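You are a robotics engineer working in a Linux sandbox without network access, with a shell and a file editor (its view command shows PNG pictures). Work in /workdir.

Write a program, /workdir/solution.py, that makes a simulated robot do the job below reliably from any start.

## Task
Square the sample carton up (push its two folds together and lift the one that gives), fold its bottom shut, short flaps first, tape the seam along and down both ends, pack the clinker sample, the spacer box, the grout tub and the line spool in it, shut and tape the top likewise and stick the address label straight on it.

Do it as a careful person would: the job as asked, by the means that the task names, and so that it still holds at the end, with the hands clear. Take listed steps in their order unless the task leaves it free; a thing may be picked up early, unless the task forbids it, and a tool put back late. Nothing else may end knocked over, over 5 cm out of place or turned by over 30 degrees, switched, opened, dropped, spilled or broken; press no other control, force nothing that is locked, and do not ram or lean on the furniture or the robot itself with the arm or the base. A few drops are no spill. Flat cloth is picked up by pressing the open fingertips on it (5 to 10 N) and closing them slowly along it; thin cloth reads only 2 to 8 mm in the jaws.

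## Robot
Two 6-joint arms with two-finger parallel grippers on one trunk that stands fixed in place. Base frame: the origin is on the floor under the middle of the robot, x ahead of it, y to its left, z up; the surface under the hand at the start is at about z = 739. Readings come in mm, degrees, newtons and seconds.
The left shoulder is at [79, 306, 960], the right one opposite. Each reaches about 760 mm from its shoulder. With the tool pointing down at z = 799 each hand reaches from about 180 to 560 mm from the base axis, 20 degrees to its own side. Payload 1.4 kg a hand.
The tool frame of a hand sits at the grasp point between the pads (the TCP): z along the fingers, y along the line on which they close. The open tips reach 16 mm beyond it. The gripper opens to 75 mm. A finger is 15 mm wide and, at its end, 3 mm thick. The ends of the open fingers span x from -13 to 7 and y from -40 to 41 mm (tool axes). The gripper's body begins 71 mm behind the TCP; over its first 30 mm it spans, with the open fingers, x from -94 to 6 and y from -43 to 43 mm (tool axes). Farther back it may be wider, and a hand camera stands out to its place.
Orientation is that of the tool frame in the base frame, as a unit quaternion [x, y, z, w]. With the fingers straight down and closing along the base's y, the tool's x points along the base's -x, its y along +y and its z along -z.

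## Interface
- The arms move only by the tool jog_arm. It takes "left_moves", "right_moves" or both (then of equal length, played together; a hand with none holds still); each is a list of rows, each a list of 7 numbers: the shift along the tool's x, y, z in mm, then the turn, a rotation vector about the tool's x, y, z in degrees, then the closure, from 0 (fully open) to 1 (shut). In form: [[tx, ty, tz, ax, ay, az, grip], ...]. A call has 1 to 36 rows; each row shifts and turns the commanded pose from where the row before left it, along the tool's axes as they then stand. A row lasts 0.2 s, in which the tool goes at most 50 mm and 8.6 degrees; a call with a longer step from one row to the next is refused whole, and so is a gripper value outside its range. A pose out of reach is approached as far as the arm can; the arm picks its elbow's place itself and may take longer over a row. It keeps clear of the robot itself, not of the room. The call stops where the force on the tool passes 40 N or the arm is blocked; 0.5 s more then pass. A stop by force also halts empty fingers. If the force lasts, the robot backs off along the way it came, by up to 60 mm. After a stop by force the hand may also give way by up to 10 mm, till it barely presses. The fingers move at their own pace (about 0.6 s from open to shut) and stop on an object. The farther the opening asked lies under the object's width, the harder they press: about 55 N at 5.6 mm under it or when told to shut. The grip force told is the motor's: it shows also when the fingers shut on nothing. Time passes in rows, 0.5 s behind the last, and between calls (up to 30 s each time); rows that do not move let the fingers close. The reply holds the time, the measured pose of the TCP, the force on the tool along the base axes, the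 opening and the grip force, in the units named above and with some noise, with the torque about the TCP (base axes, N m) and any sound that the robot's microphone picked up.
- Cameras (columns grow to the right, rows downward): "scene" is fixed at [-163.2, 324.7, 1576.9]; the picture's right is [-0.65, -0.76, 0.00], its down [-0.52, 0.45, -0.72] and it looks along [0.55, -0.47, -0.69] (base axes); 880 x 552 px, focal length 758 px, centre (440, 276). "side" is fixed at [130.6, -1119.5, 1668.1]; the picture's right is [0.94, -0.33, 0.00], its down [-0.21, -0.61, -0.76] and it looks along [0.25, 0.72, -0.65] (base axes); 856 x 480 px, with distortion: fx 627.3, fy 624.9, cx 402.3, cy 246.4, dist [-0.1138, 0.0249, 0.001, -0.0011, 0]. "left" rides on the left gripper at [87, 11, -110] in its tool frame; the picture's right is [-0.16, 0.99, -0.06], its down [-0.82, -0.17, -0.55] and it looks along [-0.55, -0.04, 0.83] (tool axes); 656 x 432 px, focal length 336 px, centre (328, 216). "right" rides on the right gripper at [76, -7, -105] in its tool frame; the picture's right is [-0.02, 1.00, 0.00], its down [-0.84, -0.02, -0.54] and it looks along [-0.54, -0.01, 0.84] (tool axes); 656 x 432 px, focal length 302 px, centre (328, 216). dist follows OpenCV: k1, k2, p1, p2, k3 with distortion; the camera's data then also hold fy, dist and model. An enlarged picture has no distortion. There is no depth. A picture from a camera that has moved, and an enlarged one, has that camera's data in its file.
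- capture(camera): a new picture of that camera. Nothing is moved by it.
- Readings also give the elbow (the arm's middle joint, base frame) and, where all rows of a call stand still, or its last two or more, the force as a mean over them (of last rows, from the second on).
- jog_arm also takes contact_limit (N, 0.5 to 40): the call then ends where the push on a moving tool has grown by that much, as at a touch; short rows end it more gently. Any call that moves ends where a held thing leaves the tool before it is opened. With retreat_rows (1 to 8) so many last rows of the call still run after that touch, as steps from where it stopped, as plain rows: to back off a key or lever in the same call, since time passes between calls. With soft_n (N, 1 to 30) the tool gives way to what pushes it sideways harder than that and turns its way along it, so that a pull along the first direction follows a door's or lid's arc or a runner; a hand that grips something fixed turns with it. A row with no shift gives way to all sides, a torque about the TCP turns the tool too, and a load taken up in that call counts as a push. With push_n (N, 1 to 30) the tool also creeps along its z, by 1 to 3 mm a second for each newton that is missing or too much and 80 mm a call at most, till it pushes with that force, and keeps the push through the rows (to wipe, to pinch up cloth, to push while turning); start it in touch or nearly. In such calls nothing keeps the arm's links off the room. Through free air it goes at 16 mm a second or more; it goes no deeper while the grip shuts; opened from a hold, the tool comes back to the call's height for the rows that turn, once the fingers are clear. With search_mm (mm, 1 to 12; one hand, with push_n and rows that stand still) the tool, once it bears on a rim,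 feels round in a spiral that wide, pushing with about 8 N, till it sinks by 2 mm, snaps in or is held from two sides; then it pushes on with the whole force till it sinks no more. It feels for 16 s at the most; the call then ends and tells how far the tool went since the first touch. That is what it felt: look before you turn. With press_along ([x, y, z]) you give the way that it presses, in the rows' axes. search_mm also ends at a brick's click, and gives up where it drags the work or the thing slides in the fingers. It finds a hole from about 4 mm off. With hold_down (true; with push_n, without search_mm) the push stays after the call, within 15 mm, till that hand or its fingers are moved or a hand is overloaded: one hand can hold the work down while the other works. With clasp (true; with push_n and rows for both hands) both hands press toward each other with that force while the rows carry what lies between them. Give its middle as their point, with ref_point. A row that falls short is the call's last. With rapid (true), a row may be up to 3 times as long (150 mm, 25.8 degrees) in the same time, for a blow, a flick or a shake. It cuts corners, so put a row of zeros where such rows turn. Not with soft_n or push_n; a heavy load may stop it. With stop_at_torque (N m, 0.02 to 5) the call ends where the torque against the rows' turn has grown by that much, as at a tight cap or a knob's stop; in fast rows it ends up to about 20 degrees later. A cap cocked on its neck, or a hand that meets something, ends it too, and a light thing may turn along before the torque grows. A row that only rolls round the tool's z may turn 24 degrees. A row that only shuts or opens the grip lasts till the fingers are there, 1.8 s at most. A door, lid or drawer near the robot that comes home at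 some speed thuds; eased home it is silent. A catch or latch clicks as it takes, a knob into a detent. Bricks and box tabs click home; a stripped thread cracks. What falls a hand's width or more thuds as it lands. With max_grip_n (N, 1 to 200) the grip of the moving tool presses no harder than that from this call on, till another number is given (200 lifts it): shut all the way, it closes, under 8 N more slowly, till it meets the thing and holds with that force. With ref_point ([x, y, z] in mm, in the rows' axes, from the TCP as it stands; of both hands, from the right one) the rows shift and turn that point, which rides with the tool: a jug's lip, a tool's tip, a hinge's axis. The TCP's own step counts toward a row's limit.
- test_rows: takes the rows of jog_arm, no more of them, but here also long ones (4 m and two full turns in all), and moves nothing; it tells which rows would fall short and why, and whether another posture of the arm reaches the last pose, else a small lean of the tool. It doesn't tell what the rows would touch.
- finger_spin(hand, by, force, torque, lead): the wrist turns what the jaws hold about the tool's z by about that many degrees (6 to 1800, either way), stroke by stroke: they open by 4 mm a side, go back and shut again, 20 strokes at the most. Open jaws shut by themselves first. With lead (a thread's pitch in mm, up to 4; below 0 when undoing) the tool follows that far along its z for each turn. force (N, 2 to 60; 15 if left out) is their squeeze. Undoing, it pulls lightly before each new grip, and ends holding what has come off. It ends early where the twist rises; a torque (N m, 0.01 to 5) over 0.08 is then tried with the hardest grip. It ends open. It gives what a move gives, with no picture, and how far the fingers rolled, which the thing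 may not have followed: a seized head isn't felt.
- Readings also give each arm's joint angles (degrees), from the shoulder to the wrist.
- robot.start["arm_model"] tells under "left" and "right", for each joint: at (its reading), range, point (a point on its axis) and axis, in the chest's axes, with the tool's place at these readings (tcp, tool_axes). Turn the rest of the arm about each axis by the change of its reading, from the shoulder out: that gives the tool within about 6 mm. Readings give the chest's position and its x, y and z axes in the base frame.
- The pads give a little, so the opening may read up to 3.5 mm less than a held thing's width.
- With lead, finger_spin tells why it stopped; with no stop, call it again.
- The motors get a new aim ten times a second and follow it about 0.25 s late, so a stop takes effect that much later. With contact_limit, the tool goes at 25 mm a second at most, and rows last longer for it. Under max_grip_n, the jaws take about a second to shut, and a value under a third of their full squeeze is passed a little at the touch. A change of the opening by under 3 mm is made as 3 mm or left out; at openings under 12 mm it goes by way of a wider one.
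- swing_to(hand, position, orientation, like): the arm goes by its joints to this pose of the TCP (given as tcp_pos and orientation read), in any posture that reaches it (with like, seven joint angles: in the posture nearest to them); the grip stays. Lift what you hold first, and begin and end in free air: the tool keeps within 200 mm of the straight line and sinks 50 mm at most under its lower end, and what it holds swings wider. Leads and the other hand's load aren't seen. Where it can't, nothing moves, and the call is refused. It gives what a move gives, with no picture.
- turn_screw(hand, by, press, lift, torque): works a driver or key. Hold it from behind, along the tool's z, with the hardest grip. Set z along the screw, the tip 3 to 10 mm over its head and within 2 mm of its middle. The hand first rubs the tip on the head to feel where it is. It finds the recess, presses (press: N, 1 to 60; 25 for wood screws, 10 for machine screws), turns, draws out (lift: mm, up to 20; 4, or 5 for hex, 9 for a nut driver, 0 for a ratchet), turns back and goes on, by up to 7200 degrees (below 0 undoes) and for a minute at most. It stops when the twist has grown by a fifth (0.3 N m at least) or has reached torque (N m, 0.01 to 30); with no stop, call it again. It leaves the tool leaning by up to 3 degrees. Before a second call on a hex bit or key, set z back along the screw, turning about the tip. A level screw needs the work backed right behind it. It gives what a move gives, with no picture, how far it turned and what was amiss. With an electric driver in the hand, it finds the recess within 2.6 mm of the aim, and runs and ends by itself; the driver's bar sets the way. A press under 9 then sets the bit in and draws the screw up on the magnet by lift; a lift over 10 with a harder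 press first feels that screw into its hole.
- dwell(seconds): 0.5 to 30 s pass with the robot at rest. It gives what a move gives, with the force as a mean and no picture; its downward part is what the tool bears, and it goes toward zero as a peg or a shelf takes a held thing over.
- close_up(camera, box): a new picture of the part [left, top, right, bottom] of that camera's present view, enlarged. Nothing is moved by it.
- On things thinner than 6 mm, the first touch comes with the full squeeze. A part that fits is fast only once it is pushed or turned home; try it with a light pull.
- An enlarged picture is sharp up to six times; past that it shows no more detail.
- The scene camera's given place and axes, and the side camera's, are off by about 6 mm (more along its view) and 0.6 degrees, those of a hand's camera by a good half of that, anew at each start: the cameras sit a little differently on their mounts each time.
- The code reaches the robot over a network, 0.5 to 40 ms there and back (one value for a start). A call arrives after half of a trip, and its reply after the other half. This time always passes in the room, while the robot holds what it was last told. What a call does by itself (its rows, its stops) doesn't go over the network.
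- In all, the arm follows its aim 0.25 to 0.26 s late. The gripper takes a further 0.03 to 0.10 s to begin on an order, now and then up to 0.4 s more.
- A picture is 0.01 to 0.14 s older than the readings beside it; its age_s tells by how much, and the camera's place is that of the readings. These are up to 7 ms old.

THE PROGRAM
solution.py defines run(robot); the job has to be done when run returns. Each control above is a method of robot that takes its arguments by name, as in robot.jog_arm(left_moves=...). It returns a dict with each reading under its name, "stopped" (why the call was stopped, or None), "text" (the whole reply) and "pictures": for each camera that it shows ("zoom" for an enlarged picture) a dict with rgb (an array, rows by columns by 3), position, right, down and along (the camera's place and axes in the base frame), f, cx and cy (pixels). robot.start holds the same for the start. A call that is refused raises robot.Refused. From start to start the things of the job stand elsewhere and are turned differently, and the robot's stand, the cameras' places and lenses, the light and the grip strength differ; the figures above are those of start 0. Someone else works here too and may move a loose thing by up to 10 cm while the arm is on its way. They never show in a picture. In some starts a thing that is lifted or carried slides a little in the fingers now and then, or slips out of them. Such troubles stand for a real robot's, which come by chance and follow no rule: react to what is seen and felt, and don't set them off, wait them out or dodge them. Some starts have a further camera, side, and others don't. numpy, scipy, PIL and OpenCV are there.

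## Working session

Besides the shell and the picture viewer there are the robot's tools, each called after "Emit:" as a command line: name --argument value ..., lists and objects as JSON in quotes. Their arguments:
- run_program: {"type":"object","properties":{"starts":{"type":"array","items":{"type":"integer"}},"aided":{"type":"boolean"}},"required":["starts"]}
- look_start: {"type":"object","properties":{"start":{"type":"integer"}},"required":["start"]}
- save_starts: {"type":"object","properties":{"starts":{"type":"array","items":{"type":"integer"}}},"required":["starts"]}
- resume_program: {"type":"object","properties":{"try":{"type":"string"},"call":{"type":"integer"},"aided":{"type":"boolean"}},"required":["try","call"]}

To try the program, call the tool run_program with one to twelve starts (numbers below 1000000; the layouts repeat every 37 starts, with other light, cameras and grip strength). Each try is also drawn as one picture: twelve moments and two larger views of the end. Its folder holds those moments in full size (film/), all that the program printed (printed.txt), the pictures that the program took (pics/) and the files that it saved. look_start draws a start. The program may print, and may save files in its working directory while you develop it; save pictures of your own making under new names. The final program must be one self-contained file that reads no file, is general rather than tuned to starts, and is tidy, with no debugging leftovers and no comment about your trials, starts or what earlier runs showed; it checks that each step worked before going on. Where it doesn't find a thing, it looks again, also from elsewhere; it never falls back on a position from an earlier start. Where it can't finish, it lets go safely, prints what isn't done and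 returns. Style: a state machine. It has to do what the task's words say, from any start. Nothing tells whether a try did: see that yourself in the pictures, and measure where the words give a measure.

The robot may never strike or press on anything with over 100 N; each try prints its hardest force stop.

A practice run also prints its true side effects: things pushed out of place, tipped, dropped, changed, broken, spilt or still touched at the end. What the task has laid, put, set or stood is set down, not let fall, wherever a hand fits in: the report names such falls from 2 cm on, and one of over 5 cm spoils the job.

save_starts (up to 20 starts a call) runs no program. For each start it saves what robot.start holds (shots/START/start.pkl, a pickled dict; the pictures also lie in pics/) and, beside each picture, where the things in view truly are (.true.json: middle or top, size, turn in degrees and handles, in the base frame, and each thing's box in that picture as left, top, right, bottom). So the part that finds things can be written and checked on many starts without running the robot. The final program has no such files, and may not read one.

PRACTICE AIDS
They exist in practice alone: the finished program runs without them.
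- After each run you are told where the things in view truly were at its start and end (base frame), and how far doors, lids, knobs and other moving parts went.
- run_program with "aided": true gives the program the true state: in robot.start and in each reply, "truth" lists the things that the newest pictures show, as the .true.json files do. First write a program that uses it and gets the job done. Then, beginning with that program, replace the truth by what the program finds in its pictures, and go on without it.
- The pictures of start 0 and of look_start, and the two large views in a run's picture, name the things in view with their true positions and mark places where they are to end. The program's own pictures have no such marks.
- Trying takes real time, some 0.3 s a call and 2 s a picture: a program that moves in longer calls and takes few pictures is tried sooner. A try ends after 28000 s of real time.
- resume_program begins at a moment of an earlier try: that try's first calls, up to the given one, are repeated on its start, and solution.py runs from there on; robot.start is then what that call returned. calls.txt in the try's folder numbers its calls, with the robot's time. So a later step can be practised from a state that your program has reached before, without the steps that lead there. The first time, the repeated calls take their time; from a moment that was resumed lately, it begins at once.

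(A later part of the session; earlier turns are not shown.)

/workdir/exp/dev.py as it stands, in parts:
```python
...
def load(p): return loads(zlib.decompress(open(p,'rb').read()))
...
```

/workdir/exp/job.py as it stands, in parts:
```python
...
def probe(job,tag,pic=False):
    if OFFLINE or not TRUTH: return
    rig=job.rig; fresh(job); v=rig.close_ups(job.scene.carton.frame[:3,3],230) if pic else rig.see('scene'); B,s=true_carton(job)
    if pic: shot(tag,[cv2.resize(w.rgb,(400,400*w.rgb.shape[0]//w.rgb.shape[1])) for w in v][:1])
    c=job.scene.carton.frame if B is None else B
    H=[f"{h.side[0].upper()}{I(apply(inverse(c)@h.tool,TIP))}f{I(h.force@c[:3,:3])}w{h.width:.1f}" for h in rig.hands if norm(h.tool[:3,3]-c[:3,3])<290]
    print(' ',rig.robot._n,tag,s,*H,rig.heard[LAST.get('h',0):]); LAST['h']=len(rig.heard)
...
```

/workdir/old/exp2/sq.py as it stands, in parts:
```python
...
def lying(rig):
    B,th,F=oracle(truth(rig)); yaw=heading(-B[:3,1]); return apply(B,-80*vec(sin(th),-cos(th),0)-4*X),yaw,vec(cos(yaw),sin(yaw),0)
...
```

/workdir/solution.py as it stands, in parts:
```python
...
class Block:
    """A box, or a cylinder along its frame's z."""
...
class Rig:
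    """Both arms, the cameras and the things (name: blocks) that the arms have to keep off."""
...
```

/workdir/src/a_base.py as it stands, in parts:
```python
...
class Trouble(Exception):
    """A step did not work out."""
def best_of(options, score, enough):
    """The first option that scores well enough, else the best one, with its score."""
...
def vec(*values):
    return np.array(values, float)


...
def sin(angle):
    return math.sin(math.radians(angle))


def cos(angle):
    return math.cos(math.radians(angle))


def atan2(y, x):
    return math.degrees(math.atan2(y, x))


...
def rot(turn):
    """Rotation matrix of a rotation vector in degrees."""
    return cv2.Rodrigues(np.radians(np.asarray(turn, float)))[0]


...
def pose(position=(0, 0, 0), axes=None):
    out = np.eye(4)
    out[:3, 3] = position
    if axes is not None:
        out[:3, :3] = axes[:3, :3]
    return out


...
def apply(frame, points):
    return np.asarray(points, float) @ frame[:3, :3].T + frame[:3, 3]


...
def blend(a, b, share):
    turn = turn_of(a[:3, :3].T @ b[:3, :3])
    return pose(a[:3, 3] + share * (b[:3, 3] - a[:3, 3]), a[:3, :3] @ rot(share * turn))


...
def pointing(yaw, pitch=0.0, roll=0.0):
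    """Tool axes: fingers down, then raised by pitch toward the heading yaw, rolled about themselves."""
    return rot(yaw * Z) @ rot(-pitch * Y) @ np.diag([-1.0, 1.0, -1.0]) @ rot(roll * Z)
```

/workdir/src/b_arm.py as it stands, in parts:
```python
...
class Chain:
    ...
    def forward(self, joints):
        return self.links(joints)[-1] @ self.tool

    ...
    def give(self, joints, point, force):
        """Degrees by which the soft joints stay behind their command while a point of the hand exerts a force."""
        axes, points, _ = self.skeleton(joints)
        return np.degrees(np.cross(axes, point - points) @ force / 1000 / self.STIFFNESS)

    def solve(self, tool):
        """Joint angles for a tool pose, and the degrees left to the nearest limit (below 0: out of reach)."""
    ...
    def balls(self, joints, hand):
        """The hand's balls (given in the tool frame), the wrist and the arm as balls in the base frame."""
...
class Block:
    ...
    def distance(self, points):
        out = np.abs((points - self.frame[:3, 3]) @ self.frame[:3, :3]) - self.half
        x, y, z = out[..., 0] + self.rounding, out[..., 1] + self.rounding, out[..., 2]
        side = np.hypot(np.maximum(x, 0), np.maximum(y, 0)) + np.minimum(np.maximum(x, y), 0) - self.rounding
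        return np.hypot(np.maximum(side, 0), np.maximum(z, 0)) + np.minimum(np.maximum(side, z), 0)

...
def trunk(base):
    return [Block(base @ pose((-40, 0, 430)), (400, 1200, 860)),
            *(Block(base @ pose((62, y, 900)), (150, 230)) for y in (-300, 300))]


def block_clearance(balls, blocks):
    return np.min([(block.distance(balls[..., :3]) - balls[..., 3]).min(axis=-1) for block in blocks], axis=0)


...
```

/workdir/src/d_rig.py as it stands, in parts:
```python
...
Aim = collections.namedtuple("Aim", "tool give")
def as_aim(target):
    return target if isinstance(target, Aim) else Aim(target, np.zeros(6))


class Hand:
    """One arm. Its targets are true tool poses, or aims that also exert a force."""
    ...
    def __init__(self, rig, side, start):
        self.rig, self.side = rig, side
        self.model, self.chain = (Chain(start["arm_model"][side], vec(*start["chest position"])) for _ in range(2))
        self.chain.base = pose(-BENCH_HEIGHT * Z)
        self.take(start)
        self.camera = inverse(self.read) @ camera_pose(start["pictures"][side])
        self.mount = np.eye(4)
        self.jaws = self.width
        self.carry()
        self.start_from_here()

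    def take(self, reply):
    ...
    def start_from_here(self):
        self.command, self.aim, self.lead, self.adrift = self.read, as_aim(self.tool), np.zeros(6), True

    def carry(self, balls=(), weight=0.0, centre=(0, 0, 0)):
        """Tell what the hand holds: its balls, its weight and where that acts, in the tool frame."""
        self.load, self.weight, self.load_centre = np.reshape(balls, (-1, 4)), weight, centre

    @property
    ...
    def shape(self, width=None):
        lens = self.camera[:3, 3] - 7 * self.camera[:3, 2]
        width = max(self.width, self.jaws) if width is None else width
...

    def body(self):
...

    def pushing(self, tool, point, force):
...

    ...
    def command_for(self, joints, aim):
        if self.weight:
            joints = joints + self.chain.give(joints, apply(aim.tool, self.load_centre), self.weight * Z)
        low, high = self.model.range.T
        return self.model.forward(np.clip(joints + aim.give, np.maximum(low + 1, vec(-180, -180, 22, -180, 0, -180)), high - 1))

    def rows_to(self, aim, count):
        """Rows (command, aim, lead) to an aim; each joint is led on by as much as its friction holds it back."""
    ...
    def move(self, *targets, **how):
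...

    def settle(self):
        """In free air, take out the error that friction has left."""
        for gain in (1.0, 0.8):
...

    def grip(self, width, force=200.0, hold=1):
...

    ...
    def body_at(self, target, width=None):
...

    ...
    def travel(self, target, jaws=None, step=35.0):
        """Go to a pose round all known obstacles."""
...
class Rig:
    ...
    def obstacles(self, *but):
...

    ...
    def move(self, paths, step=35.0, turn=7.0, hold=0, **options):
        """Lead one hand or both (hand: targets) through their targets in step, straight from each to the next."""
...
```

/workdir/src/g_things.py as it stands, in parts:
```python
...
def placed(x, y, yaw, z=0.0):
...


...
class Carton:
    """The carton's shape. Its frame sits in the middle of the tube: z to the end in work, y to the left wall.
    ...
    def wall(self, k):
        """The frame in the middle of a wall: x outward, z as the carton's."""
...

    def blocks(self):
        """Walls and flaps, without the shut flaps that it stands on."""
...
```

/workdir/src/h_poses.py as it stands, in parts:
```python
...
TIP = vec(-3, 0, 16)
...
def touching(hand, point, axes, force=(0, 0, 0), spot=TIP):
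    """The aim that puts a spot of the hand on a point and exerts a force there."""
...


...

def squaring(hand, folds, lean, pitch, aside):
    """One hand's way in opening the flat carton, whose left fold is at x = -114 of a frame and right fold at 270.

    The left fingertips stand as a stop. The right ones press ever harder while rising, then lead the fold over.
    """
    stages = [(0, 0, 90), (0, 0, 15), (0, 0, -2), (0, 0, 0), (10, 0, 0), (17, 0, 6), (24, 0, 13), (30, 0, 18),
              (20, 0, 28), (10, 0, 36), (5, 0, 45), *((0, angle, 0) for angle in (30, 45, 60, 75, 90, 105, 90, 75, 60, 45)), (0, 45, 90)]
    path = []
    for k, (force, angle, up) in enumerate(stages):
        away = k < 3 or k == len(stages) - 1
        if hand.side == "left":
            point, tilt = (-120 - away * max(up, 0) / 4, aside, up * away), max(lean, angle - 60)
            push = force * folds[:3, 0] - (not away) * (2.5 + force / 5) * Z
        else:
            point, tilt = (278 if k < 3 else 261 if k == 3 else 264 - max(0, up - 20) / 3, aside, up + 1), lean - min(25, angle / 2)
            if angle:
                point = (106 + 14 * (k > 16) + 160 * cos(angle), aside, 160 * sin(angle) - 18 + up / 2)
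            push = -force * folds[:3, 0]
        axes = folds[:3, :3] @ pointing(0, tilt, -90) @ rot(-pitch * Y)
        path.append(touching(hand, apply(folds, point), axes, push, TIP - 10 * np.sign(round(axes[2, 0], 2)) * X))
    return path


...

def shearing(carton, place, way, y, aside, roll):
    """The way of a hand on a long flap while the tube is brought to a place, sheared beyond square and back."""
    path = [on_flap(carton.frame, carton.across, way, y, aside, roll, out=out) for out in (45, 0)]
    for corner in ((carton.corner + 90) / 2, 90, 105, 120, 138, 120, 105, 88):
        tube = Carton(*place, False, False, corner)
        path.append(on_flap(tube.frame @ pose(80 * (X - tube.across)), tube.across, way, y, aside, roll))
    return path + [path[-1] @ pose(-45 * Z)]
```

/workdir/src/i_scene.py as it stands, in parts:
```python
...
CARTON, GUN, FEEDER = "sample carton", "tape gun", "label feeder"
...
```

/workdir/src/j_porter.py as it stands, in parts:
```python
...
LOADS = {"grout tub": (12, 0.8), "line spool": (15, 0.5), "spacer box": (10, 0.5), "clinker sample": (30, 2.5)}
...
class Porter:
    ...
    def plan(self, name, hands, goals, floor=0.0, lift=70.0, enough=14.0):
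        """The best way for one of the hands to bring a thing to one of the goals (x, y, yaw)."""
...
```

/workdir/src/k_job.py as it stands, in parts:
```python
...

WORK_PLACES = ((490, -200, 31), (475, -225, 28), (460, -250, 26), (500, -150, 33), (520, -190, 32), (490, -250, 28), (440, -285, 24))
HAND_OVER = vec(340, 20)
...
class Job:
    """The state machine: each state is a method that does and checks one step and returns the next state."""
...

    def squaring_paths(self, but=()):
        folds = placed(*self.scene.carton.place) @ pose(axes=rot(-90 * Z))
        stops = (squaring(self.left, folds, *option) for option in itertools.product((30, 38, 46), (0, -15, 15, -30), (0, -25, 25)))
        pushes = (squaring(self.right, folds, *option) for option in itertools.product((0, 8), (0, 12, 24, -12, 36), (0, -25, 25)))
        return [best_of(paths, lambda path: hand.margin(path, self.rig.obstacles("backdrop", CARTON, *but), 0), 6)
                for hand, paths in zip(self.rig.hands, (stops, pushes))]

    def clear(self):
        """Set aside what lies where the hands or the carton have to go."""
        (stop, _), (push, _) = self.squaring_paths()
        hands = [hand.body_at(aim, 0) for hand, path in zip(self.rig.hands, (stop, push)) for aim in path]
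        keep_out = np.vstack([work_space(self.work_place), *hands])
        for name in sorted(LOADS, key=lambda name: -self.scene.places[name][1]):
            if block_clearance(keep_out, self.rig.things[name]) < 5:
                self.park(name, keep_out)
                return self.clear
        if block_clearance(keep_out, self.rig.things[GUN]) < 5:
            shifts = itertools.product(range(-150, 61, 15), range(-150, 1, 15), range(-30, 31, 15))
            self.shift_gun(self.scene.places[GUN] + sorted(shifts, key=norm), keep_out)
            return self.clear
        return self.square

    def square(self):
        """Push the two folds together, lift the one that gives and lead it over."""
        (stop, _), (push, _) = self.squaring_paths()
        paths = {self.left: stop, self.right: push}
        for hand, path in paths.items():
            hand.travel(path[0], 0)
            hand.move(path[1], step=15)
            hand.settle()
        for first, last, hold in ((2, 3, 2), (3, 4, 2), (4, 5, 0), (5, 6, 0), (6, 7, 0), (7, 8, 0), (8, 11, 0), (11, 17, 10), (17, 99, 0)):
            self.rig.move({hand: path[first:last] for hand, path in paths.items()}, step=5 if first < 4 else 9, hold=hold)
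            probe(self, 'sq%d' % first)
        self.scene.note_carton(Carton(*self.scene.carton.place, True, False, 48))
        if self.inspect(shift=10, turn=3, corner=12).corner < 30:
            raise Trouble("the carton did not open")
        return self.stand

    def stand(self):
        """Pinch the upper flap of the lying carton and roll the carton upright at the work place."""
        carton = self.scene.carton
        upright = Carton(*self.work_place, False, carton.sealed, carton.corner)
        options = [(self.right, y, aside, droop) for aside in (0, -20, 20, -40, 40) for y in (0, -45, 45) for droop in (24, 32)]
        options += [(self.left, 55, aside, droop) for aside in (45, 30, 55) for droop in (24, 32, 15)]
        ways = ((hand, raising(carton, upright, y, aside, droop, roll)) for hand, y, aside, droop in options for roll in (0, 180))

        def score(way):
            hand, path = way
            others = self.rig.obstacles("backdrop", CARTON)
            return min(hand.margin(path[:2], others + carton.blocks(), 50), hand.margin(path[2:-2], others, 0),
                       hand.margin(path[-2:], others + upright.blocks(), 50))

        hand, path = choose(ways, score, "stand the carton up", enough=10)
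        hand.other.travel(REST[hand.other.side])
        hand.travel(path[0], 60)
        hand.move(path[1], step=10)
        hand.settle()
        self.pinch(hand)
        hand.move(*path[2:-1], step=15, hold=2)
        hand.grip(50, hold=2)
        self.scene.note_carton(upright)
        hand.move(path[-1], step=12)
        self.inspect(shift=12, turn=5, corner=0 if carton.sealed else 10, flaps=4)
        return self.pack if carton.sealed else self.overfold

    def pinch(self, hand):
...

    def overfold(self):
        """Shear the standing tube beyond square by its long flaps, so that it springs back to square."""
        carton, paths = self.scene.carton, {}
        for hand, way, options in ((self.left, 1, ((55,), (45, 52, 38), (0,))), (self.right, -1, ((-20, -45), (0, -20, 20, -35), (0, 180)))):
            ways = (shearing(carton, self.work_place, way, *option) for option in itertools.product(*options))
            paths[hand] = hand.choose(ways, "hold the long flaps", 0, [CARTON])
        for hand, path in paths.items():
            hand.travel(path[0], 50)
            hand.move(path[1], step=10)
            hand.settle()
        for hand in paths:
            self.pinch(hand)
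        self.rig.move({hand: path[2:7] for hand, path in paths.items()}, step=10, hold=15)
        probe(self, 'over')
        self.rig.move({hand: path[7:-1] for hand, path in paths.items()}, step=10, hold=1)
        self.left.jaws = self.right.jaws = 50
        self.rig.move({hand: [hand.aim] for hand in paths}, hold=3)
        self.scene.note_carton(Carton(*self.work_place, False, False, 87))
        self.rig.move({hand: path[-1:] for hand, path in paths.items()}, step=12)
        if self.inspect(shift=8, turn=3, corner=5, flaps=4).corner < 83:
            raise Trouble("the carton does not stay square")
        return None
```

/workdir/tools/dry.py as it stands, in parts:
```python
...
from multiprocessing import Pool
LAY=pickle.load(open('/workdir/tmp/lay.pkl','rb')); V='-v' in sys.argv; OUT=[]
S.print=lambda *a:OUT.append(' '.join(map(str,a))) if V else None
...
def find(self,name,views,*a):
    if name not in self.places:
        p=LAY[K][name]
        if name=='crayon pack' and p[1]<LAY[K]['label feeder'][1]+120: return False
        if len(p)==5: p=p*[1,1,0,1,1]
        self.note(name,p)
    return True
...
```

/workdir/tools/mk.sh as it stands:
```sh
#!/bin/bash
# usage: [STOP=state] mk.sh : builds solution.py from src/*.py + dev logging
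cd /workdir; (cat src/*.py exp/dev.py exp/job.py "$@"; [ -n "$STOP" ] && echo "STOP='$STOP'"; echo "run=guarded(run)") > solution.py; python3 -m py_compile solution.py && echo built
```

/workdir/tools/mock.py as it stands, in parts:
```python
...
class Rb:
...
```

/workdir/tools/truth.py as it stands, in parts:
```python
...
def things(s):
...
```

```bash
cd /workdir && python3 - <<'EOF'
p='src/d_rig.py'; s=open(p).read()
s=s.replace('''        self.carry()
        self.start_from_here()
''','''        self.load, self.weight, self.load_centre = np.zeros((0, 4)), 0.0, np.zeros(3)
        self.start_from_here()
''')
s=s.replace('''        self.command, self.aim, self.lead, self.adrift = self.read, as_aim(self.tool), np.zeros(6), True
''','''        self.command, self.aim, self.lead, self.adrift = self.read, Aim(self.tool, -self.sag(self.tool)), np.zeros(6), True
''')
s=s.replace('''        self.load, self.weight, self.load_centre = np.reshape(balls, (-1, 4)), weight, centre
''','''        tool, give = self.aim.tool, self.aim.give + self.sag(self.aim.tool)
        self.load, self.weight, self.load_centre = np.reshape(balls, (-1, 4)), weight, centre
        self.aim = Aim(tool, give - self.sag(tool))

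    def sag(self, tool):
        return self.pushing(tool, apply(tool, self.load_centre), self.weight * Z).give if self.weight else np.zeros(6)
''')
s=s.replace('''        if self.weight:
            joints = joints + self.chain.give(joints, apply(aim.tool, self.load_centre), self.weight * Z)
        low, high = self.model.range.T
        return self.model.forward(np.clip(joints + aim.give, np.maximum(low + 1, vec(-180, -180, 22, -180, 0, -180)), high - 1))
''','''        low, high = self.model.range.T
        joints = joints + aim.give + self.sag(aim.tool)
        return self.model.forward(np.clip(joints, np.maximum(low + 1, vec(-180, -180, 22, -180, 0, -180)), high - 1))
''')
open(p,'w').write(s)
p='src/h_poses.py'; s=open(p).read()
s=s.replace("def squaring(hand, folds, lean, pitch, aside):","def squaring(hand, folds, lean, pitch, aside, roll):").replace("pointing(0, tilt, -90) @ rot(-pitch * Y)","pointing(0, tilt, roll) @ rot(pitch * Y)")
open(p,'w').write(s)
p='src/k_job.py'; s=open(p).read()
s=s.replace("(0, -15, 15, -30), (0, -25, 25))","(0, -15, 15, -30, 30), (0, -25, 25), (-90, 90))").replace("(0, 12, 24, -12, 36), (0, -25, 25))","(0, 12, -12, 24, -24, 36, -36), (0, -25, 25), (-90, 90))")
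open(p,'w').write(s)
EOF
cat > tools/dry_extra.py <<'EOF'
_mg=S.Hand.margin; SEEN=[]
def mg(self,targets,blocks=None,width=None):
    m=_mg(self,targets,blocks,width); SEEN.append((m,self,list(targets),blocks,width)); return m
S.Hand.margin=mg
def why(m,h,T,blocks,width):
    worst=(999,)
    for i,t in enumerate(T):
        q,s=h.chain.solve(S.as_aim(t).tool); r=h.chain.range; d=np.minimum(q-r[:,0],r[:,1]-q)
        worst=min(worst,(3*s-300*(s<0),i,'j%d'%d.argmin() if d.min()<=s+1e-6 else 'far'))
        b=h.chain.balls(q,h.shape(width)); names={id(x):n[-6:] for n,B in h.rig.things.items() for x in B}
        part=lambda k:'cam' if k<4 else 'motor' if k<7 else 'palm' if k<16 else 'fing' if k<len(b)-14-len(h.load) else 'load' if k<len(b)-14 else 'wrist' if k<len(b)-11 else 'arm'
        for x,off,bb in [(x,0,b) for x in (h.rig.obstacles() if blocks is None else blocks)]+[(x,15,b[:-3]) for x in S.trunk(h.chain.base)]:
            c=x.distance(bb[:,:3])-bb[:,3]-off; worst=min(worst,(c.min(),i,part(c.argmin())+'-'+('trunk' if off else names.get(id(x),'?'))))
    return '%s#%d/%d:%s'%(h.side[0],worst[1],len(T),worst[2])
def choose(options,score,purpose,enough=15.,least=-3.):
    b,top=S.best_of(options,score,enough)
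    if top<min(enough,5):
        SEEN.clear(); score(b); w=min(SEEN,key=lambda s:s[0]) if SEEN else None
        OUT.append('[%s %d %s]'%(purpose[:14],top,why(*w) if w and w[0]<top+7 else 'other'))
    if top<least: raise S.Trouble('no room')
    return b
S.choose=choose
_sq=S.Job.square
def square(self):
    for h,(p,m) in zip(self.rig.hands,self.squaring_paths()):
        if m<5: OUT.append('[sq %d %s]'%(m,why(m,h,p,self.rig.obstacles('backdrop',S.CARTON),0)))
    return _sq(self)
S.Job.square=square
EOF
tools/mk.sh && time python3 tools/dry.py | cut -c1-150
```

```text
built
0 n22 1s W2 [stand the cart -101 r#0/9:j2] FAIL stand: no room
1 n67 5s W3 R:gun
2 n49 3s W1 L:sam L:spo [sq -100 r#21/22:far] FAIL square>square>move><genexpr>>readings_for: the right hand cannot reach [ 607. -431.   78.]
3 n47 4s W6 [2] L:box [sq -12 l#16/22:palm-feeder] [hold the long  -134 l#1/11:far] FAIL overfold: no room
4 n39 2s W0 R:gun [stand the cart -40 r#0/2:cam-trunk] FAIL stand: no room
5 n51 5s W0 L:sam L:box [stand the cart -15 r#0/2:palm-?] FAIL stand: no room
6 n57 4s W6 L:tub R:gun [stand the cart -12 r#0/2:fing-?] FAIL stand: no room
7 n38 4s W2 L:sam [stand the cart -12 r#0/2:fing-?] FAIL stand: no room
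8 n20 2s W1 [sq -3 l#16/22:fing-feeder] [stand the cart -12 r#0/2:palm-?] FAIL stand: no room
9 n71 5s W0 L:box L:sam R:gun [sq -2 l#16/22:palm-feeder] [stand the cart -15 r#0/2:palm-?] FAIL stand: no room
10 n36 3s W0 L:box [sq -29 l#16/22:fing-feeder] [stand the cart -15 r#0/2:palm-?] FAIL stand: no room
11 n18 1s W6 L:sam FAIL clear>park: there is no room to set the spacer box aside
12 n69 6s W2 L:box L:sam L:box [sq -3 l#16/22:fing-feeder] [stand the cart -12 r#0/2:fing-?] FAIL stand: no room
13 n39 4s W1 R:box [stand the cart -12 r#0/2:palm-?] FAIL stand: no room
14 n37 1s W2 L:sam [stand the cart -12 r#0/2:fing-?] FAIL stand: no room
15 n37 4s W2 L:box [sq 1 l#2/22:palm-bench] [stand the cart -12 r#0/2:fing-?] FAIL stand: no room
16 n58 4s W1 L:box R:gun [sq -3 l#16/22:fing-feeder] [stand the cart -12 r#0/2:palm-?] FAIL stand: no room
17 n37 3s W0 L:box [sq -8 l#16/22:fing-feeder] [stand the cart -100 l#0/2:far] FAIL stand: no room
18 n21 1s W1 [sq -49 l#3/22:palm-feeder] [stand the cart -100 r#1/2:far] FAIL stand: no room
19 n36 3s W0 L:box R:gun [sq -126 l#0/22:far] FAIL square>square>travel>move>move><genexpr>>readings_for: the left hand cannot reach [568.  24. 127.]
20 n20 2s W4 L:tub FAIL clear>park: there is no room to set the clinker sample aside
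21 n66 7s W3 L:box [sq -6 l#16/22:palm-feeder]
22 n0 2s W2 [sq -143 l#0/22:j5] FAIL square>square>travel>move>move><genexpr>>readings_for: the left hand cannot reach [603. -74. 241.]
23 n39 1s W0 R:gun [stand the cart -15 r#0/2:palm-?] FAIL stand: no room
24 n18 2s W4 L:box FAIL clear>park: there is no room to set the clinker sample aside
25 n64 8s W3 L:sam
26 n82 9s W3 L:sam R:gun [stand the cart 0 l#0/2:palm-trunk]
27 n48 5s W3 
28 n38 2s W1 L:spo [sq -16 l#16/22:palm-feeder] [stand the cart -12 r#0/2:palm-?] FAIL stand: no room
29 n37 2s W5 L:spo [stand the cart -12 r#0/2:palm-?] FAIL stand: no room
30 n53 4s W6 L:sam R:gun [sq -101 r#21/22:far] FAIL square>square>move><genexpr>>readings_for: the right hand cannot reach [ 633. -509.   82.]
31 n55 2s W5 [-2] L:sam L:spo [stand the cart -28 r#0/2:arm-trunk] FAIL stand: no room
32 n36 3s W2 L:sam [sq -1 l#16/22:fing-feeder] [stand the cart -12 r#0/2:fing-?] FAIL stand: no room
33 n35 2s W6 L:box [stand the cart -36 r#0/2:cam-trunk] FAIL stand: no room
34 n53 5s W6 L:sam L:tub [sq -3 l#16/22:fing-feeder] [stand the cart -7 r#0/2:fing-?] FAIL stand: no room
35 n37 2s W0 L:box [stand the cart -15 r#0/2:palm-?] FAIL stand: no room
36 n37 3s W1 L:box [stand the cart -12 r#0/2:palm-?] FAIL stand: no room
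real	1m3.465s
user	2m5.032s
sys	0m0.343s
```

```bash
cd /workdir && python3 - <<'EOF'
import pickle,numpy as np
L=pickle.load(open('tmp/lay.pkl','rb'))
for k,l in L.items():
    c=l['crayon pack']; e=l['edge']; f=l['label feeder']
    if (c[0]==520 and c[2]==0) or c[1]<f[1]+120 or k==26:
        c[1]=f[1]+220; c[0]=e[0]-np.tan(np.radians(e[2]))*(c[1]+200)+265; c[2]=0
pickle.dump(L,open('tmp/lay.pkl','wb'))
p='src/h_poses.py'; s=open(p).read()
s=s[:s.index('def squaring')]+'''Stage = collections.namedtuple("Stage", "force lift corner slid")
SQUARING = [Stage(*numbers) for numbers in (
    (0, 0, 2, 0), (10, 0, 2, 0), (17, 6, 2, 0), (24, 13, 5, 0), (30, 18, 8, 0), (20, 28, 10, 0), (10, 36, 12, 0), (5, 45, 14, 0),
    (0, 0, 30, 0), (0, 0, 45, 0), (0, 0, 58, 0), (0, 0, 70, 0), (0, 0, 80, 1), (0, 0, 92, 1), (0, 0, 104, 1),
    (0, 0, 85, 1), (0, 0, 65, 1), (0, 0, 48, 1))]


def fingertip(hand, frame, point, axes, force=(0, 0, 0)):
    """The lower corner of the shut fingers' end on a point; all is given in a frame."""
    spot = TIP - np.clip(100 * axes[2, 0], -10, 10) * X
    return touching(hand, apply(frame, point), frame[:3, :3] @ axes, frame[:3, :3] @ force, spot)


def fold_stop(hand, folds, slide, aside, swing, pitch, roll):
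    """The left fingertips' way down to the bench at the left fold (x = -114 of a frame), through the stages and off."""
    first, x = pointing(swing, pitch, roll), -120 - 7 * sin(swing)
    path = [fingertip(hand, folds, (x - 4, aside, up), first) for up in (80, 15, -2)]
    for force, _, _, slid in SQUARING:
        axes = rot(-slid * max(0, 46 - atan2(first[0, 2], -first[2, 2])) * Y) @ first
        down = (2.5 + force / 5) * (1 - slid)
        path.append(fingertip(hand, folds, (x + slid * slide, aside, 3 * slid), axes, (force, 0, -down)))
    return path + [fingertip(hand, folds, (x + slide - 10, aside, 80), axes)]


def fold_push(hand, folds, slide, aside, back, lean, pitch, roll):
    """The same for the right fingertips, which press on the right fold (x = 270) while rising, and lead it over."""
    def at(x, z, corner=0, force=0):
        return fingertip(hand, folds, (x, aside, z), pointing(0, lean - min(25, back * corner), roll) @ rot(pitch * Y), -force * X)

    path = [at(278, up) for up in (80, 15, 1)] + [at(261, 1)]
    for force, lift, corner, slid in SQUARING[1:]:
        if force:
            path.append(at(264 - max(0, lift - 20) / 3, lift + 1, 0, force))
        else:
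            path.append(at(110 + slid * slide + 160 * cos(corner), 160 * sin(corner) - 16, corner))
    return path + [at(130 + slide + 160 * cos(48), 175)]


def on_flap(carton_frame, across, way, y, aside, roll, droop=0, out=0):
    """The tool's pose on a long flap (way: 1 back, -1 front) that is in line with its wall."""
    return carton_frame @ pose(way * (80 * across + 2 * X) + vec(0, y, 110 + out), rot(droop * Y) @ pointing(-90, aside, roll))


def raising(lying, upright, y, aside, droop, roll):
    """The way of a hand that takes a lying carton by its upper flap, rolls it upright and leaves it."""
    first, last = (on_flap(carton.frame, carton.across, 1, y, aside, roll) for carton in (lying, upright))
    path = [on_flap(lying.frame, lying.across, 1, y, aside, roll, droop, 50 - droop / 2)]
    for angle in range(0, 91, 10):
        frame = blend(lying.frame, upright.frame, angle / 90)
        tool = on_flap(frame, lying.across, 1, y, aside, roll, max(0, droop - angle))
        height = first[2, 3] * cos(angle) + last[2, 3] * sin(angle) + 4 * (0 < angle < 90)
        path.append(pose((*blend(first, last, angle / 90)[:2, 3], height), tool))
    return path + [last @ pose(-45 * Z)]


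'''+s[s.index('def shearing'):]
open(p,'w').write(s)
p='src/k_job.py'; s=open(p).read()
a=s.index('    def squaring_paths'); b=s.index('    def clear(self)')
s=s[:a]+'''    def squaring_paths(self):
        """Both hands' ways in opening the flat carton, and the carton at each of their poses."""
        x, y, yaw = self.scene.carton.place
        folds = placed(x, y, yaw - 90)
        fixed, loose = self.rig.obstacles("backdrop", CARTON, GUN, *LOADS), self.rig.obstacles("backdrop", CARTON)

        def plans():
            for slide, aside in itertools.product((0, 45, 90), (0, -30)):
                stages = [SQUARING[0]] * 3 + SQUARING + SQUARING[-1:]
                cartons = [Carton(*apply(folds, stage.slid * slide * X)[:2], yaw, True, False, stage.corner) for stage in stages]
                risen = {k: cartons[k].blocks() for k in (3, 14, 17)}

                def score(hand, path):
                    margin = hand.margin(path, fixed, 0)
                    if margin > 0:
                        bodies = {k: hand.body_at(path[k], 0) for k in risen}
                        margin = min(margin, *(block_clearance(body[body[:, 3] > 8], risen[k]) + 5 for k, body in bodies.items()))
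                    return min(margin, max(4, hand.margin(path, loose, 0))) if margin > 4 else margin

                stops = itertools.product((0, 20, 40, 55), (30, 40, 20, 50, 60, 68), (-90, 90, -55))
                pushes = itertools.product((0.5, 0.25, 0), (0, 8), (0, 12, -12, 24, -24, 36, -36), (-90, 90))
                yield cartons, [best_of((way(hand, folds, slide, aside, *option) for option in options), functools.partial(score, hand), 6)
                                for hand, way, options in ((self.left, fold_stop, stops), (self.right, fold_push, pushes))]

        cartons, ways = choose(plans(), lambda plan: min(margin for _, margin in plan[1]), "square the carton up", enough=4)
        return {hand: path for hand, (path, _) in zip(self.rig.hands, ways)}, cartons

'''+s[b:]
s=s.replace('''        (stop, _), (push, _) = self.squaring_paths()
        hands = [hand.body_at(aim, 0) for hand, path in zip(self.rig.hands, (stop, push)) for aim in path]
''','''        hands = [hand.body_at(aim, 0) for hand, path in self.squaring_paths()[0].items() for aim in path]
''').replace('''        (stop, _), (push, _) = self.squaring_paths()
        paths = {self.left: stop, self.right: push}
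''','''        paths, cartons = self.squaring_paths()
''').replace("(11, 17, 10), (17, 99, 0)","(11, 15, 0), (15, 18, 12), (18, 99, 0)").replace("Carton(*self.scene.carton.place, True, False, 48)","cartons[-1]")
s=s.replace('''for aside in (0, -20, 20, -40, 40) for y in (0, -45, 45) for droop in (24, 32)]''','''for droop in (20, 30, 40, 50) for aside in (0, -20, 20, -35, 35) for y in (0, 40, -30)]''').replace("for droop in (24, 32, 15)]","for droop in (20, 30, 40)]").replace("carton.blocks(), 50), hand.margin(path[2:-2]","carton.blocks(), 75), hand.margin(path[2:-2]")
s=s.replace('''        hand.travel(path[0], 60)
        hand.move(path[1], step=10)
        hand.settle()
        self.pinch(hand)
        hand.move(*path[2:-1], step=15, hold=2)
''','''        hand.travel(path[0], 75)
        hand.move(path[1], step=10)
        hand.settle()
        hand.grip(0, 10, hold=5)
        probe(self, 'light')
        hand.move(*path[2:5], step=10)
        self.pinch(hand)
        hand.move(*path[5:-1], step=15, hold=2)
''').replace("(45, 52, 38), (0,))","(45, 52, 38, 60), (0,))")
open(p,'w').write(s)
p='tools/dry_extra.py'; s=open(p).read()
s=s[:s.index('_sq=')].replace("        SEEN.clear(); score(b);","        SEEN.clear(); score(b)\n        if purpose[:6]=='square': [h.margin(p,h.rig.obstacles('backdrop',S.CARTON,S.GUN,*S.LOADS),0) for h,(p,m) in zip(S.JOB.rig.hands,b[1])]\n       ")
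open(p,'w').write(s)
EOF
tools/mk.sh && time python3 tools/dry.py | cut -c1-150
```

```text
built
0 n21 1s W2 [stand the cart -103 r#1/2:far] FAIL stand: no room
1 n68 7s W3 R:gun
2 n54 3s W1 L:sam L:spo [stand the cart -15 r#0/2:palm-?] FAIL stand: no room
3 n49 6s W6 [square the car 0 l#15/22:cam-feeder] [2] L:box [square the car 0 l#15/22:cam-feeder] [square the car 0 l#15/22:cam-feeder] [hold the long
4 n55 2s W0 L:sam R:gun [stand the cart -113 r#1/2:far] FAIL stand: no room
5 n36 5s W0 L:box [stand the cart -113 r#1/2:far] FAIL stand: no room
6 n71 6s W6 L:tub R:gun [stand the cart 1 r#0/2:arm-trunk] [hold the long  -150 l#0/11:far] FAIL overfold: no room
7 n38 4s W2 L:sam [stand the cart -10 r#0/2:palm-?] FAIL stand: no room
8 n37 3s W1 L:tub [stand the cart -15 r#0/2:palm-?] FAIL stand: no room
9 n56 5s W0 L:box R:gun [stand the cart -113 r#1/2:far] FAIL stand: no room
10 n0 1s W0 [square the car -3 l#15/22:cam-feeder] FAIL clear>squaring_paths: no room
11 n18 3s W6 [square the car 0 l#15/22:cam-feeder] L:sam [square the car 0 l#15/22:cam-feeder] FAIL clear>park: there is no room to set the spacer box
12 n39 5s W2 L:box [stand the cart -10 r#0/2:palm-?] FAIL stand: no room
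13 n21 2s W1 [stand the cart -15 r#0/2:palm-?] FAIL stand: no room
14 n37 1s W2 L:sam [stand the cart -10 r#0/2:palm-?] FAIL stand: no room
15 n38 4s W2 L:box [stand the cart -10 r#0/2:palm-?] FAIL stand: no room
16 n72 6s W1 L:sam L:box R:gun [stand the cart -15 r#0/2:palm-?] FAIL stand: no room
17 n36 6s W0 [square the car 3 l#2/22:palm-feeder] L:box [square the car 3 l#2/22:palm-feeder] [square the car 3 l#2/22:palm-feeder] [stand the cart -
18 n0 1s W1 [square the car -13 l#2/22:palm-feeder] FAIL clear>squaring_paths: no room
19 n0 1s W0 [square the car -18 l#2/22:palm-feeder] FAIL clear>squaring_paths: no room
20 n55 4s W4 L:tub [4] L:sam [stand the cart -124 r#1/2:far] FAIL stand: no room
21 n65 8s W3 L:box
22 n21 3s W2 [square the car 0 l#2/22:motor-feeder] [square the car 0 l#2/22:motor-feeder] [stand the cart -10 r#0/2:palm-?] FAIL stand: no room
23 n39 1s W0 R:gun [stand the cart -113 r#1/2:far] FAIL stand: no room
24 n17 2s W4 R:box FAIL clear>park: there is no room to set the clinker sample aside
25 n50 7s W3 
26 n99 11s W3 L:box L:sam R:gun [stand the cart -2 l#0/2:fing-trunk]
27 n50 6s W3 
28 n21 4s W1 [square the car -1 l#15/22:cam-feeder] [square the car -1 l#15/22:cam-feeder] [stand the cart -15 r#0/2:palm-?] FAIL stand: no room
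29 n36 2s W5 L:spo [stand the cart -10 r#0/2:palm-?] FAIL stand: no room
30 n0 1s W6 [square the car -101 r#12/22:far] FAIL clear>squaring_paths: no room
31 n55 3s W5 [-2] L:sam L:spo [stand the cart -10 r#0/2:palm-?] FAIL stand: no room
32 n38 4s W2 L:sam [stand the cart -10 r#0/2:palm-?] FAIL stand: no room
33 n35 3s W6 L:box [stand the cart -10 r#0/2:palm-?] FAIL stand: no room
34 n66 7s W6 L:box L:tub [stand the cart 4 r#1/2:j3] [hold the long  -150 l#0/11:far] FAIL overfold: no room
35 n38 2s W0 L:box [stand the cart -113 r#1/2:far] FAIL stand: no room
36 n57 4s W1 L:box R:gun [stand the cart -15 r#0/2:palm-?] FAIL stand: no room
real	1m12.540s
user	2m22.477s
sys	0m0.294s
```

```bash
cd /workdir && head -14 runs/029_start4/log.txt | cut -c1-170; echo; head -12 runs/028_start4/log.txt | cut -c1-170; tail -32 runs/029_start4/solution.py | head -16 | cut -c1-230
```

```text
   C  (473 -60 819) yaw -26 tilt 86 -3 W 121 bot 0 0 1 -9 top 0 ? ? -1
#84 118 L(532 53 815) e(23 -6 68) a(-9 -4 -1) F(2 4 11) w0 R(409 19 900) e(-2 -21 18) a(-5 -3 -3) F(-6 -9 3) w3
   C  (468 -57 810) yaw -27 tilt 90 2 W 135 bot 0 0 1 -4 top ? ? ? -1
#88 158 R(407 33 871) e(-3 -7 70) a(-5 -12 -5) F(-9 -5 12) w3
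   C  (457 -91 820) yaw -23 tilt 85 0 W 111 bot 0 0 1 -12 top 0 ? ? -1
#93 90 R(386 -34 914) e(-2 -2 0) a(-1 -1 -1) F(0 2 -1) w3
   >> taken 
   C  (464 -124 879) yaw -16 tilt 13 0 W 86 bot 0 0 1 8 top ? 0 ? -1
#95 up R(513 -149 990) e(12 6 15) a(3 -5 -1) F(3 1 4) w3
   C  (450 -125 866) yaw -12 tilt 0 0 W 86 bot 0 0 1 1 top 0 ? ? ?
#100 free R(524 -152 1037) e(-1 2 -3) a(0 0 0) F(4 2 1) w75
   >> taken 
#102 pre L(478 36 973) e(0 0 2) a(0 0 0) F(1 -1 1) w0 R(409 -282 973) e(0 1 3) a(0 0 0) F(2 -1 0) w0
   C  (450 -125 866) yaw -12 tilt 0 0 W 86 bot 0 0 1 1 top 0 0 2 ?

   C  (474 -123 866) yaw -13 tilt 0 0 W 76 bot 0 0 1 2 top ? ? ? -1
#97 pre L(511 36 973) e(0 -1 3) a(0 -1 0) F(-2 0 0) w0 R(427 -279 974) e(1 0 3) a(0 0 0) F(-2 0 -1) w0
   C  (474 -123 866) yaw -13 tilt 0 0 W 76 bot 0 0 1 2 top 0 0 ? ?
0 W 75.7 flaps [ 0.  -0.5  1.2  1.5] (1 0 0) (0 0 0)
15 W 65.1 flaps [3.3 3.  0.9 1. ] (0 1 0) (-1 -1 0)
30 W 44.2 flaps [ 3.3  3.  -0.6 -0.4] (2 1 0) (0 -1 0)
45 W 34.3 flaps [ 3.   2.9 -1.  -0.9] (-1 1 0) (0 -1 1)
60 W 25.8 flaps [ 2.9  1.2 -1.4 -1.8] (-2 2 1) (1 -1 2)
75 W 19.599999999999994 flaps [ 4.6  1.  -3.4 -4.2] (-2 3 4) (0 -2 4)
90 W 14.400000000000006 flaps [ 6.   0.2 -5.3 -4.5] (-3 4 8) (-1 -3 9)
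90 W 13.099999999999994 flaps [ 6.2  0.1 -5.5 -4.4] (-4 6 11) (-1 -4 13)
75 W 16.5 flaps [ 6.6 -0.1 -5.6 -4.9] (-4 4 10) (0 -1 1)
    rig=Rig(robot); R=rig.right; L=rig.left
    snap(rig,'side'); B,th,_=oracle(truth(rig))
    if OFFLINE: B,th=box((462,-109,803),-18,90),52
    y0=heading(B[:3,1])-90; B=box(B[:3,3],y0,90); C=apply(B,-80*vec(sin(th),-cos(th),0)); C[2]=735; F=box(C,y0,90)
    lp=lambda a,z: tipat(apply(F,(z,a,0)),pointing(y0-65,52,-90),tip)
    roof=lambda a,dy=0: pose(apply(F,(6+160*sin(a),-160*cos(a)+dy,95)),pointing(y0,70,-90))
    rig.go(left=via(L,lp(135,15),850)); rig.go(left=lp(114,2),step=8,hold=1)
    rig.go(right=[roof(a) for a in (60,75,90,105,118)],step=15,hold=2); cstate(rig); show(rig,'118')
    rig.go(left=[lp(160,30),lp(260,90)])
    rig.go(right=[roof(a,160*cos(a)+75) for a in (130,145,158)],step=12,hold=2); cstate(rig); show(rig,'158','r'); zoom(rig,'scene',C,'a',220)
    rig.go(right=[shifted(roof(a,160*cos(a)+75*(a-90)/68),(158-a)*.2*Z) for a in (145,130,110,90)],step=15,hold=2); snap(rig,'side'); cstate(rig); show(rig,'90','r')
    P=R.aim[:3,3].copy(); c=vec(420,-140,735+131); E=apply(box(c,-10,0),(82,0,95)); path=[]
    for t in np.linspace(0,1,9)[1:]:
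        a=90*t; p=P+(E-P)*t; p[2]=735+14+164*cos(a)+226*sin(a); path.append(pose(p,pointing(y0+(-10-y0)*t,min(70,max(16,90-a-5)),-90)))
    rig.go(right=path,step=15,hold=2); cstate(rig); show(rig,'up','r')
    rig.go(right=shifted(R.aim,25*X),rg=0,step=8,hold=3)
```

```bash
cd /workdir && python3 - <<'EOF'
p='src/h_poses.py'; s=open(p).read()
s=s[:s.index('def raising')]+'''def raising(lying, upright, y, aside, roll, droop, lean):
    """The way of a hand that takes a lying carton by its upper flap, rolls it upright and leaves it.

    The fingers start drooping against the flap and end leaning outward; the flap bends to suit.
    """
    first, last = (on_flap(carton.frame, carton.across, 1, y, aside, roll, -lean) for carton in (lying, upright))
    path = [on_flap(lying.frame, lying.across, 1, y, aside, roll, droop, 50 - droop / 2)]
    for angle in range(0, 91, 10):
        frame = blend(lying.frame, upright.frame, angle / 90)
        tool = on_flap(frame, lying.across, 1, y, aside, roll, max(0, droop - angle) + min(0, 90 - angle - lean))
        height = first[2, 3] * cos(angle) + last[2, 3] * sin(angle) + 4 * (0 < angle < 90)
        path.append(pose((*blend(first, last, angle / 90)[:2, 3], height), tool))
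    return path + [on_flap(upright.frame, upright.across, 1, y, aside, roll, -lean - 8, 52)]


def shearing(carton, place, way, y, aside, roll, lean):
    """The way of a hand on a long flap while the tube is brought to a place, sheared beyond square and back."""
    tubes = [carton] * 2 + [Carton(*place, False, False, corner) for corner in (max(70, carton.corner), 90, 105, 120, 138, 120, 105, 88, 88)]
    path = [on_flap(tube.frame, tube.across, way, y, aside, roll, -lean) for tube in tubes]
    return [path[0] @ pose(-55 * Z), *path[1:-1], path[-1] @ pose(-55 * Z)]
'''
open(p,'w').write(s)
EOF
cat > tmp/o.py <<'EOF'
import sys; sys.path.insert(0,'tools')
from dry import *
from solution import *
import builtins; P=builtins.print; pr=itertools.product
rig=Rig(Rb(4)); L,R=rig.hands; rig.things['t']=[Block(pose((600,0,-80)),(900,2000,100))]
def ev(O):
    up=Carton(*O,False,False,46); ly=Carton(O[0]+20,O[1]+50,5,True,False,46); o=[]
    for y,aside in ((0,0),(0,-20),(0,20)):
        b=best_of(pr((0,8,16,24),(0,180)),lambda a:R.margin(raising(ly,up,y,aside,a[1],30,a[0])[-3:]),10); o+=['%d:%d'%(b[0][0],min(b[1],99))]
    for h,way,opts in ((L,1,pr((55,45),(45,52,60,66),(0,),(0,))),(R,-1,pr((-40,),(0,-20,-35,20),(0,180),(0,8,16))),(L,-1,pr((45,35,20),(45,52,60,66),(0,),(0,))),(R,1,pr((-20,),(0,-20,-35,20),(0,180),(0,8,16,24)))):
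        def sc(a):
            p=shearing(up,O,way,*a); return min(h.margin(p),h.margin(p[:2],up.blocks(),40)+5,h.margin(p[6:7],Carton(*O,False,False,135).blocks()[:6],0)+5)
        b=best_of(opts,sc,10); o+=['%s%d %s:%d'%(h.side[0],way,str(b[0]).replace(' ',''),b[1])]
    P(O,*o)
for O in ((520,-190,32),(500,-170,20),(490,-200,31),(470,-170,31),(470,-170,15),(440,-200,25),(420,-230,20),(400,-220,20),(400,-250,25),(440,-285,24)): ev(O)
EOF
tools/mk.sh; python3 tmp/o.py
```

```text
built
(520, -190, 32) 24:28 24:-114 16:45 l1 (45,66,0,0):3 r-1 (-40,0,0,16):11 l-1 (20,66,0,0):7 r1 (-20,0,180,24):15
(500, -170, 20) 16:32 24:33 16:37 l1 (45,66,0,0):3 r-1 (-40,0,0,16):11 l-1 (20,60,0,0):12 r1 (-20,0,180,24):15
(490, -200, 31) 16:29 24:-100 8:40 l1 (55,60,0,0):4 r-1 (-40,0,0,16):11 l-1 (35,60,0,0):7 r1 (-20,0,180,24):15
(470, -170, 31) 16:27 24:17 8:12 l1 (55,52,0,0):8 r-1 (-40,0,0,16):11 l-1 (35,52,0,0):12 r1 (-20,0,180,24):15
(470, -170, 15) 16:47 16:31 16:50 l1 (55,60,0,0):4 r-1 (-40,0,0,16):11 l-1 (35,52,0,0):12 r1 (-20,0,180,24):15
(440, -200, 25) 8:11 16:14 0:13 l1 (55,52,0,0):8 r-1 (-40,0,0,16):11 l-1 (35,52,0,0):12 r1 (-20,0,180,16):17
(420, -230, 20) 8:30 16:29 0:11 l1 (45,60,0,0):8 r-1 (-40,0,0,16):11 l-1 (20,60,0,0):12 r1 (-20,0,180,16):17
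(400, -220, 20) 8:39 8:17 0:19 l1 (55,52,0,0):8 r-1 (-40,0,0,16):11 l-1 (35,52,0,0):12 r1 (-20,0,180,16):17
(400, -250, 25) 0:10 16:19 0:29 l1 (45,60,0,0):8 r-1 (-40,0,0,16):11 l-1 (20,60,0,0):12 r1 (-20,0,180,16):17
(440, -285, 24) 8:18 24:24 0:12 l1 (45,60,0,0):-107 r-1 (-40,0,0,16):11 l-1 (45,66,0,0):0 r1 (-20,20,0,16):15
```

```bash
cd /workdir && python3 - <<'EOF'
p='src/h_poses.py'; s=open(p).read()
s=s.replace('''    path = [on_flap(tube.frame, tube.across, way, y, aside, roll, -lean) for tube in tubes]
    return [path[0] @ pose(-55 * Z), *path[1:-1], path[-1] @ pose(-55 * Z)]
''','''    path = [on_flap(tube.frame, tube.across, way, y, aside, roll, -lean, 3) for tube in tubes]
    for k in (0, -1):
        path[k] = on_flap(tubes[k].frame, tubes[k].across, way, y + aside / 3, aside, roll, -lean - 14 * cos(1.5 * aside), 50)
    return path
''')
open(p,'w').write(s)
p='src/k_job.py'; s=open(p).read()
s=s.replace("((490, -200, 31), (475, -225, 28), (460, -250, 26), (500, -150, 33), (520, -190, 32), (490, -250, 28), (440, -285, 24))","((490, -195, 31), (470, -225, 28), (445, -250, 25), (500, -150, 33), (520, -185, 32), (425, -270, 23))")
s=s.replace('''itertools.product((0, 20, 40, 55), (30, 40, 20, 50, 60, 68), (-90, 90, -55))''','''itertools.product((0, 20, 40, 55, 70), (30, 40, 20, 50, 60, 68), (-90, 90, -60, -35, 0))''').replace("(0.5, 0.25, 0), (0, 8), (0, 12","(0.5, 0.25, 0), (0, 6, 12), (0, 12").replace("(0, 45, 90), (0, -30))","(0, 45, 90, 130), (0, -35))")
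a=s.index("        options = [(self.right, y"); b=s.index("        def score(way)")
s=s[:a]+'''        options = {self.right: ((20, 30, 40, 50), (0, 8, 16, 24), (0, 20, -20, 35, -35), (0, 40, -30), (0, 180)),
                   self.left: ((20, 30, 40), (0,), (45, 55), (55,), (0,))}
        ways = ((hand, raising(carton, upright, y, aside, roll, droop, lean))
                for hand in options for droop, lean, aside, y, roll in itertools.product(*options[hand]))

'''+s[b:]
s=s.replace('''            others = self.rig.obstacles("backdrop", CARTON)
            return min(hand.margin(path[:2], others + carton.blocks(), 75), hand.margin(path[2:-2], others, 0),
                       hand.margin(path[-2:], others + upright.blocks(), 50))
''','''            margin = hand.margin(path[:2], self.rig.obstacles("backdrop"), 75)
            return margin if margin < -3 else min(margin, hand.margin(path[2:], self.rig.obstacles("backdrop", CARTON), 50))
''')
a=s.index("        for hand, way, options in ((self.left, 1"); b=s.index("        for hand, path in paths.items():\n            hand.travel(path[0], 50)")
s=s[:a]+'''        for hand, way, options in ((self.left, 1, ((0,), (45, 52, 60, 66), (50, 40), (0,))),
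                                   (self.right, -1, ((0, 8, 16), (-20, 0, -35), (-40,), (0, 180)))):
            ways = (shearing(carton, self.work_place, way, y, aside, roll, lean) for lean, aside, y, roll in itertools.product(*options))
            paths[hand] = choose(ways, lambda path: min(hand.margin(path, self.rig.obstacles(CARTON)), hand.margin(path[:2], width=40) + 5),
                                 "hold the long flaps", enough=9)
'''+s[b:]
open(p,'w').write(s)
EOF
tools/mk.sh && time python3 tools/dry.py | sed -E 's/(\[squ[^]]*\])(.*)\1/\1\2/; s/(\[squ[^]]*\])(.*)\1/\1\2/; s/ n[0-9]+ [0-9]+s//' | cut -c1-150
```

```text
built
0 W2 
1 W3 R:gun FAIL stand>travel: the right hand finds no free way to [ 398. -204.  125.]
2 W1 L:sam L:spo
3 W5 [2] L:box
4 W0 R:gun [stand the cart -9 r#0/2:cam-trunk] FAIL stand: no room
5 W0 L:box
6 W5 L:tub FAIL stand>travel: the right hand finds no free way to [ 313. -341.  125.]
7 W0 L:sam
8 W1 L:tub FAIL stand>travel: the right hand finds no free way to [ 340. -241.  125.]
9 W0 L:box R:gun
10 W0 [square the car 0 l#2/22:palm-feeder] L:box  
11 W2 L:sam FAIL clear>park: there is no room to set the spacer box aside
12 W2 L:box [stand the cart -3 r#0/2:fing-trunk] FAIL stand: no room
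13 W1 
14 W5 
15 W2 L:box FAIL stand>travel: the right hand finds no free way to [ 400. -313.  125.]
16 W1 L:sam L:box FAIL stand>travel: the right hand finds no free way to [ 361. -265.  125.]
17 W0 L:box
18 W1 [square the car -9 l#2/22:palm-feeder] FAIL clear>squaring_paths: no room
19 W0 [square the car 0 l#2/22:palm-feeder] L:box  
20 W4 L:spo L:tub FAIL clear>park: there is no room to set the clinker sample aside
21 W0 L:box R:gun
22 W2 
23 W0 FAIL stand>travel: the right hand finds no free way to [ 301. -218.  125.]
24 W4 R:box FAIL clear>park: there is no room to set the clinker sample aside
25 W0 R:gun FAIL stand>travel: the right hand finds no free way to [ 301. -188.  125.]
26 W3 R:gun
27 W3 FAIL stand>travel: the right hand finds no free way to [ 289. -194.  125.]
28 W1 L:spo
29 W0 L:sam L:spo
30 W2 L:sam R:gun
31 W0 L:tub FAIL clear>park: there is no room to set the clinker sample aside
32 W2 L:sam
33 W5 L:box
34 W5 L:tub
35 W0 L:box
36 W1 L:box R:gun
real	2m6.626s
user	4m5.204s
sys	0m0.557s
```

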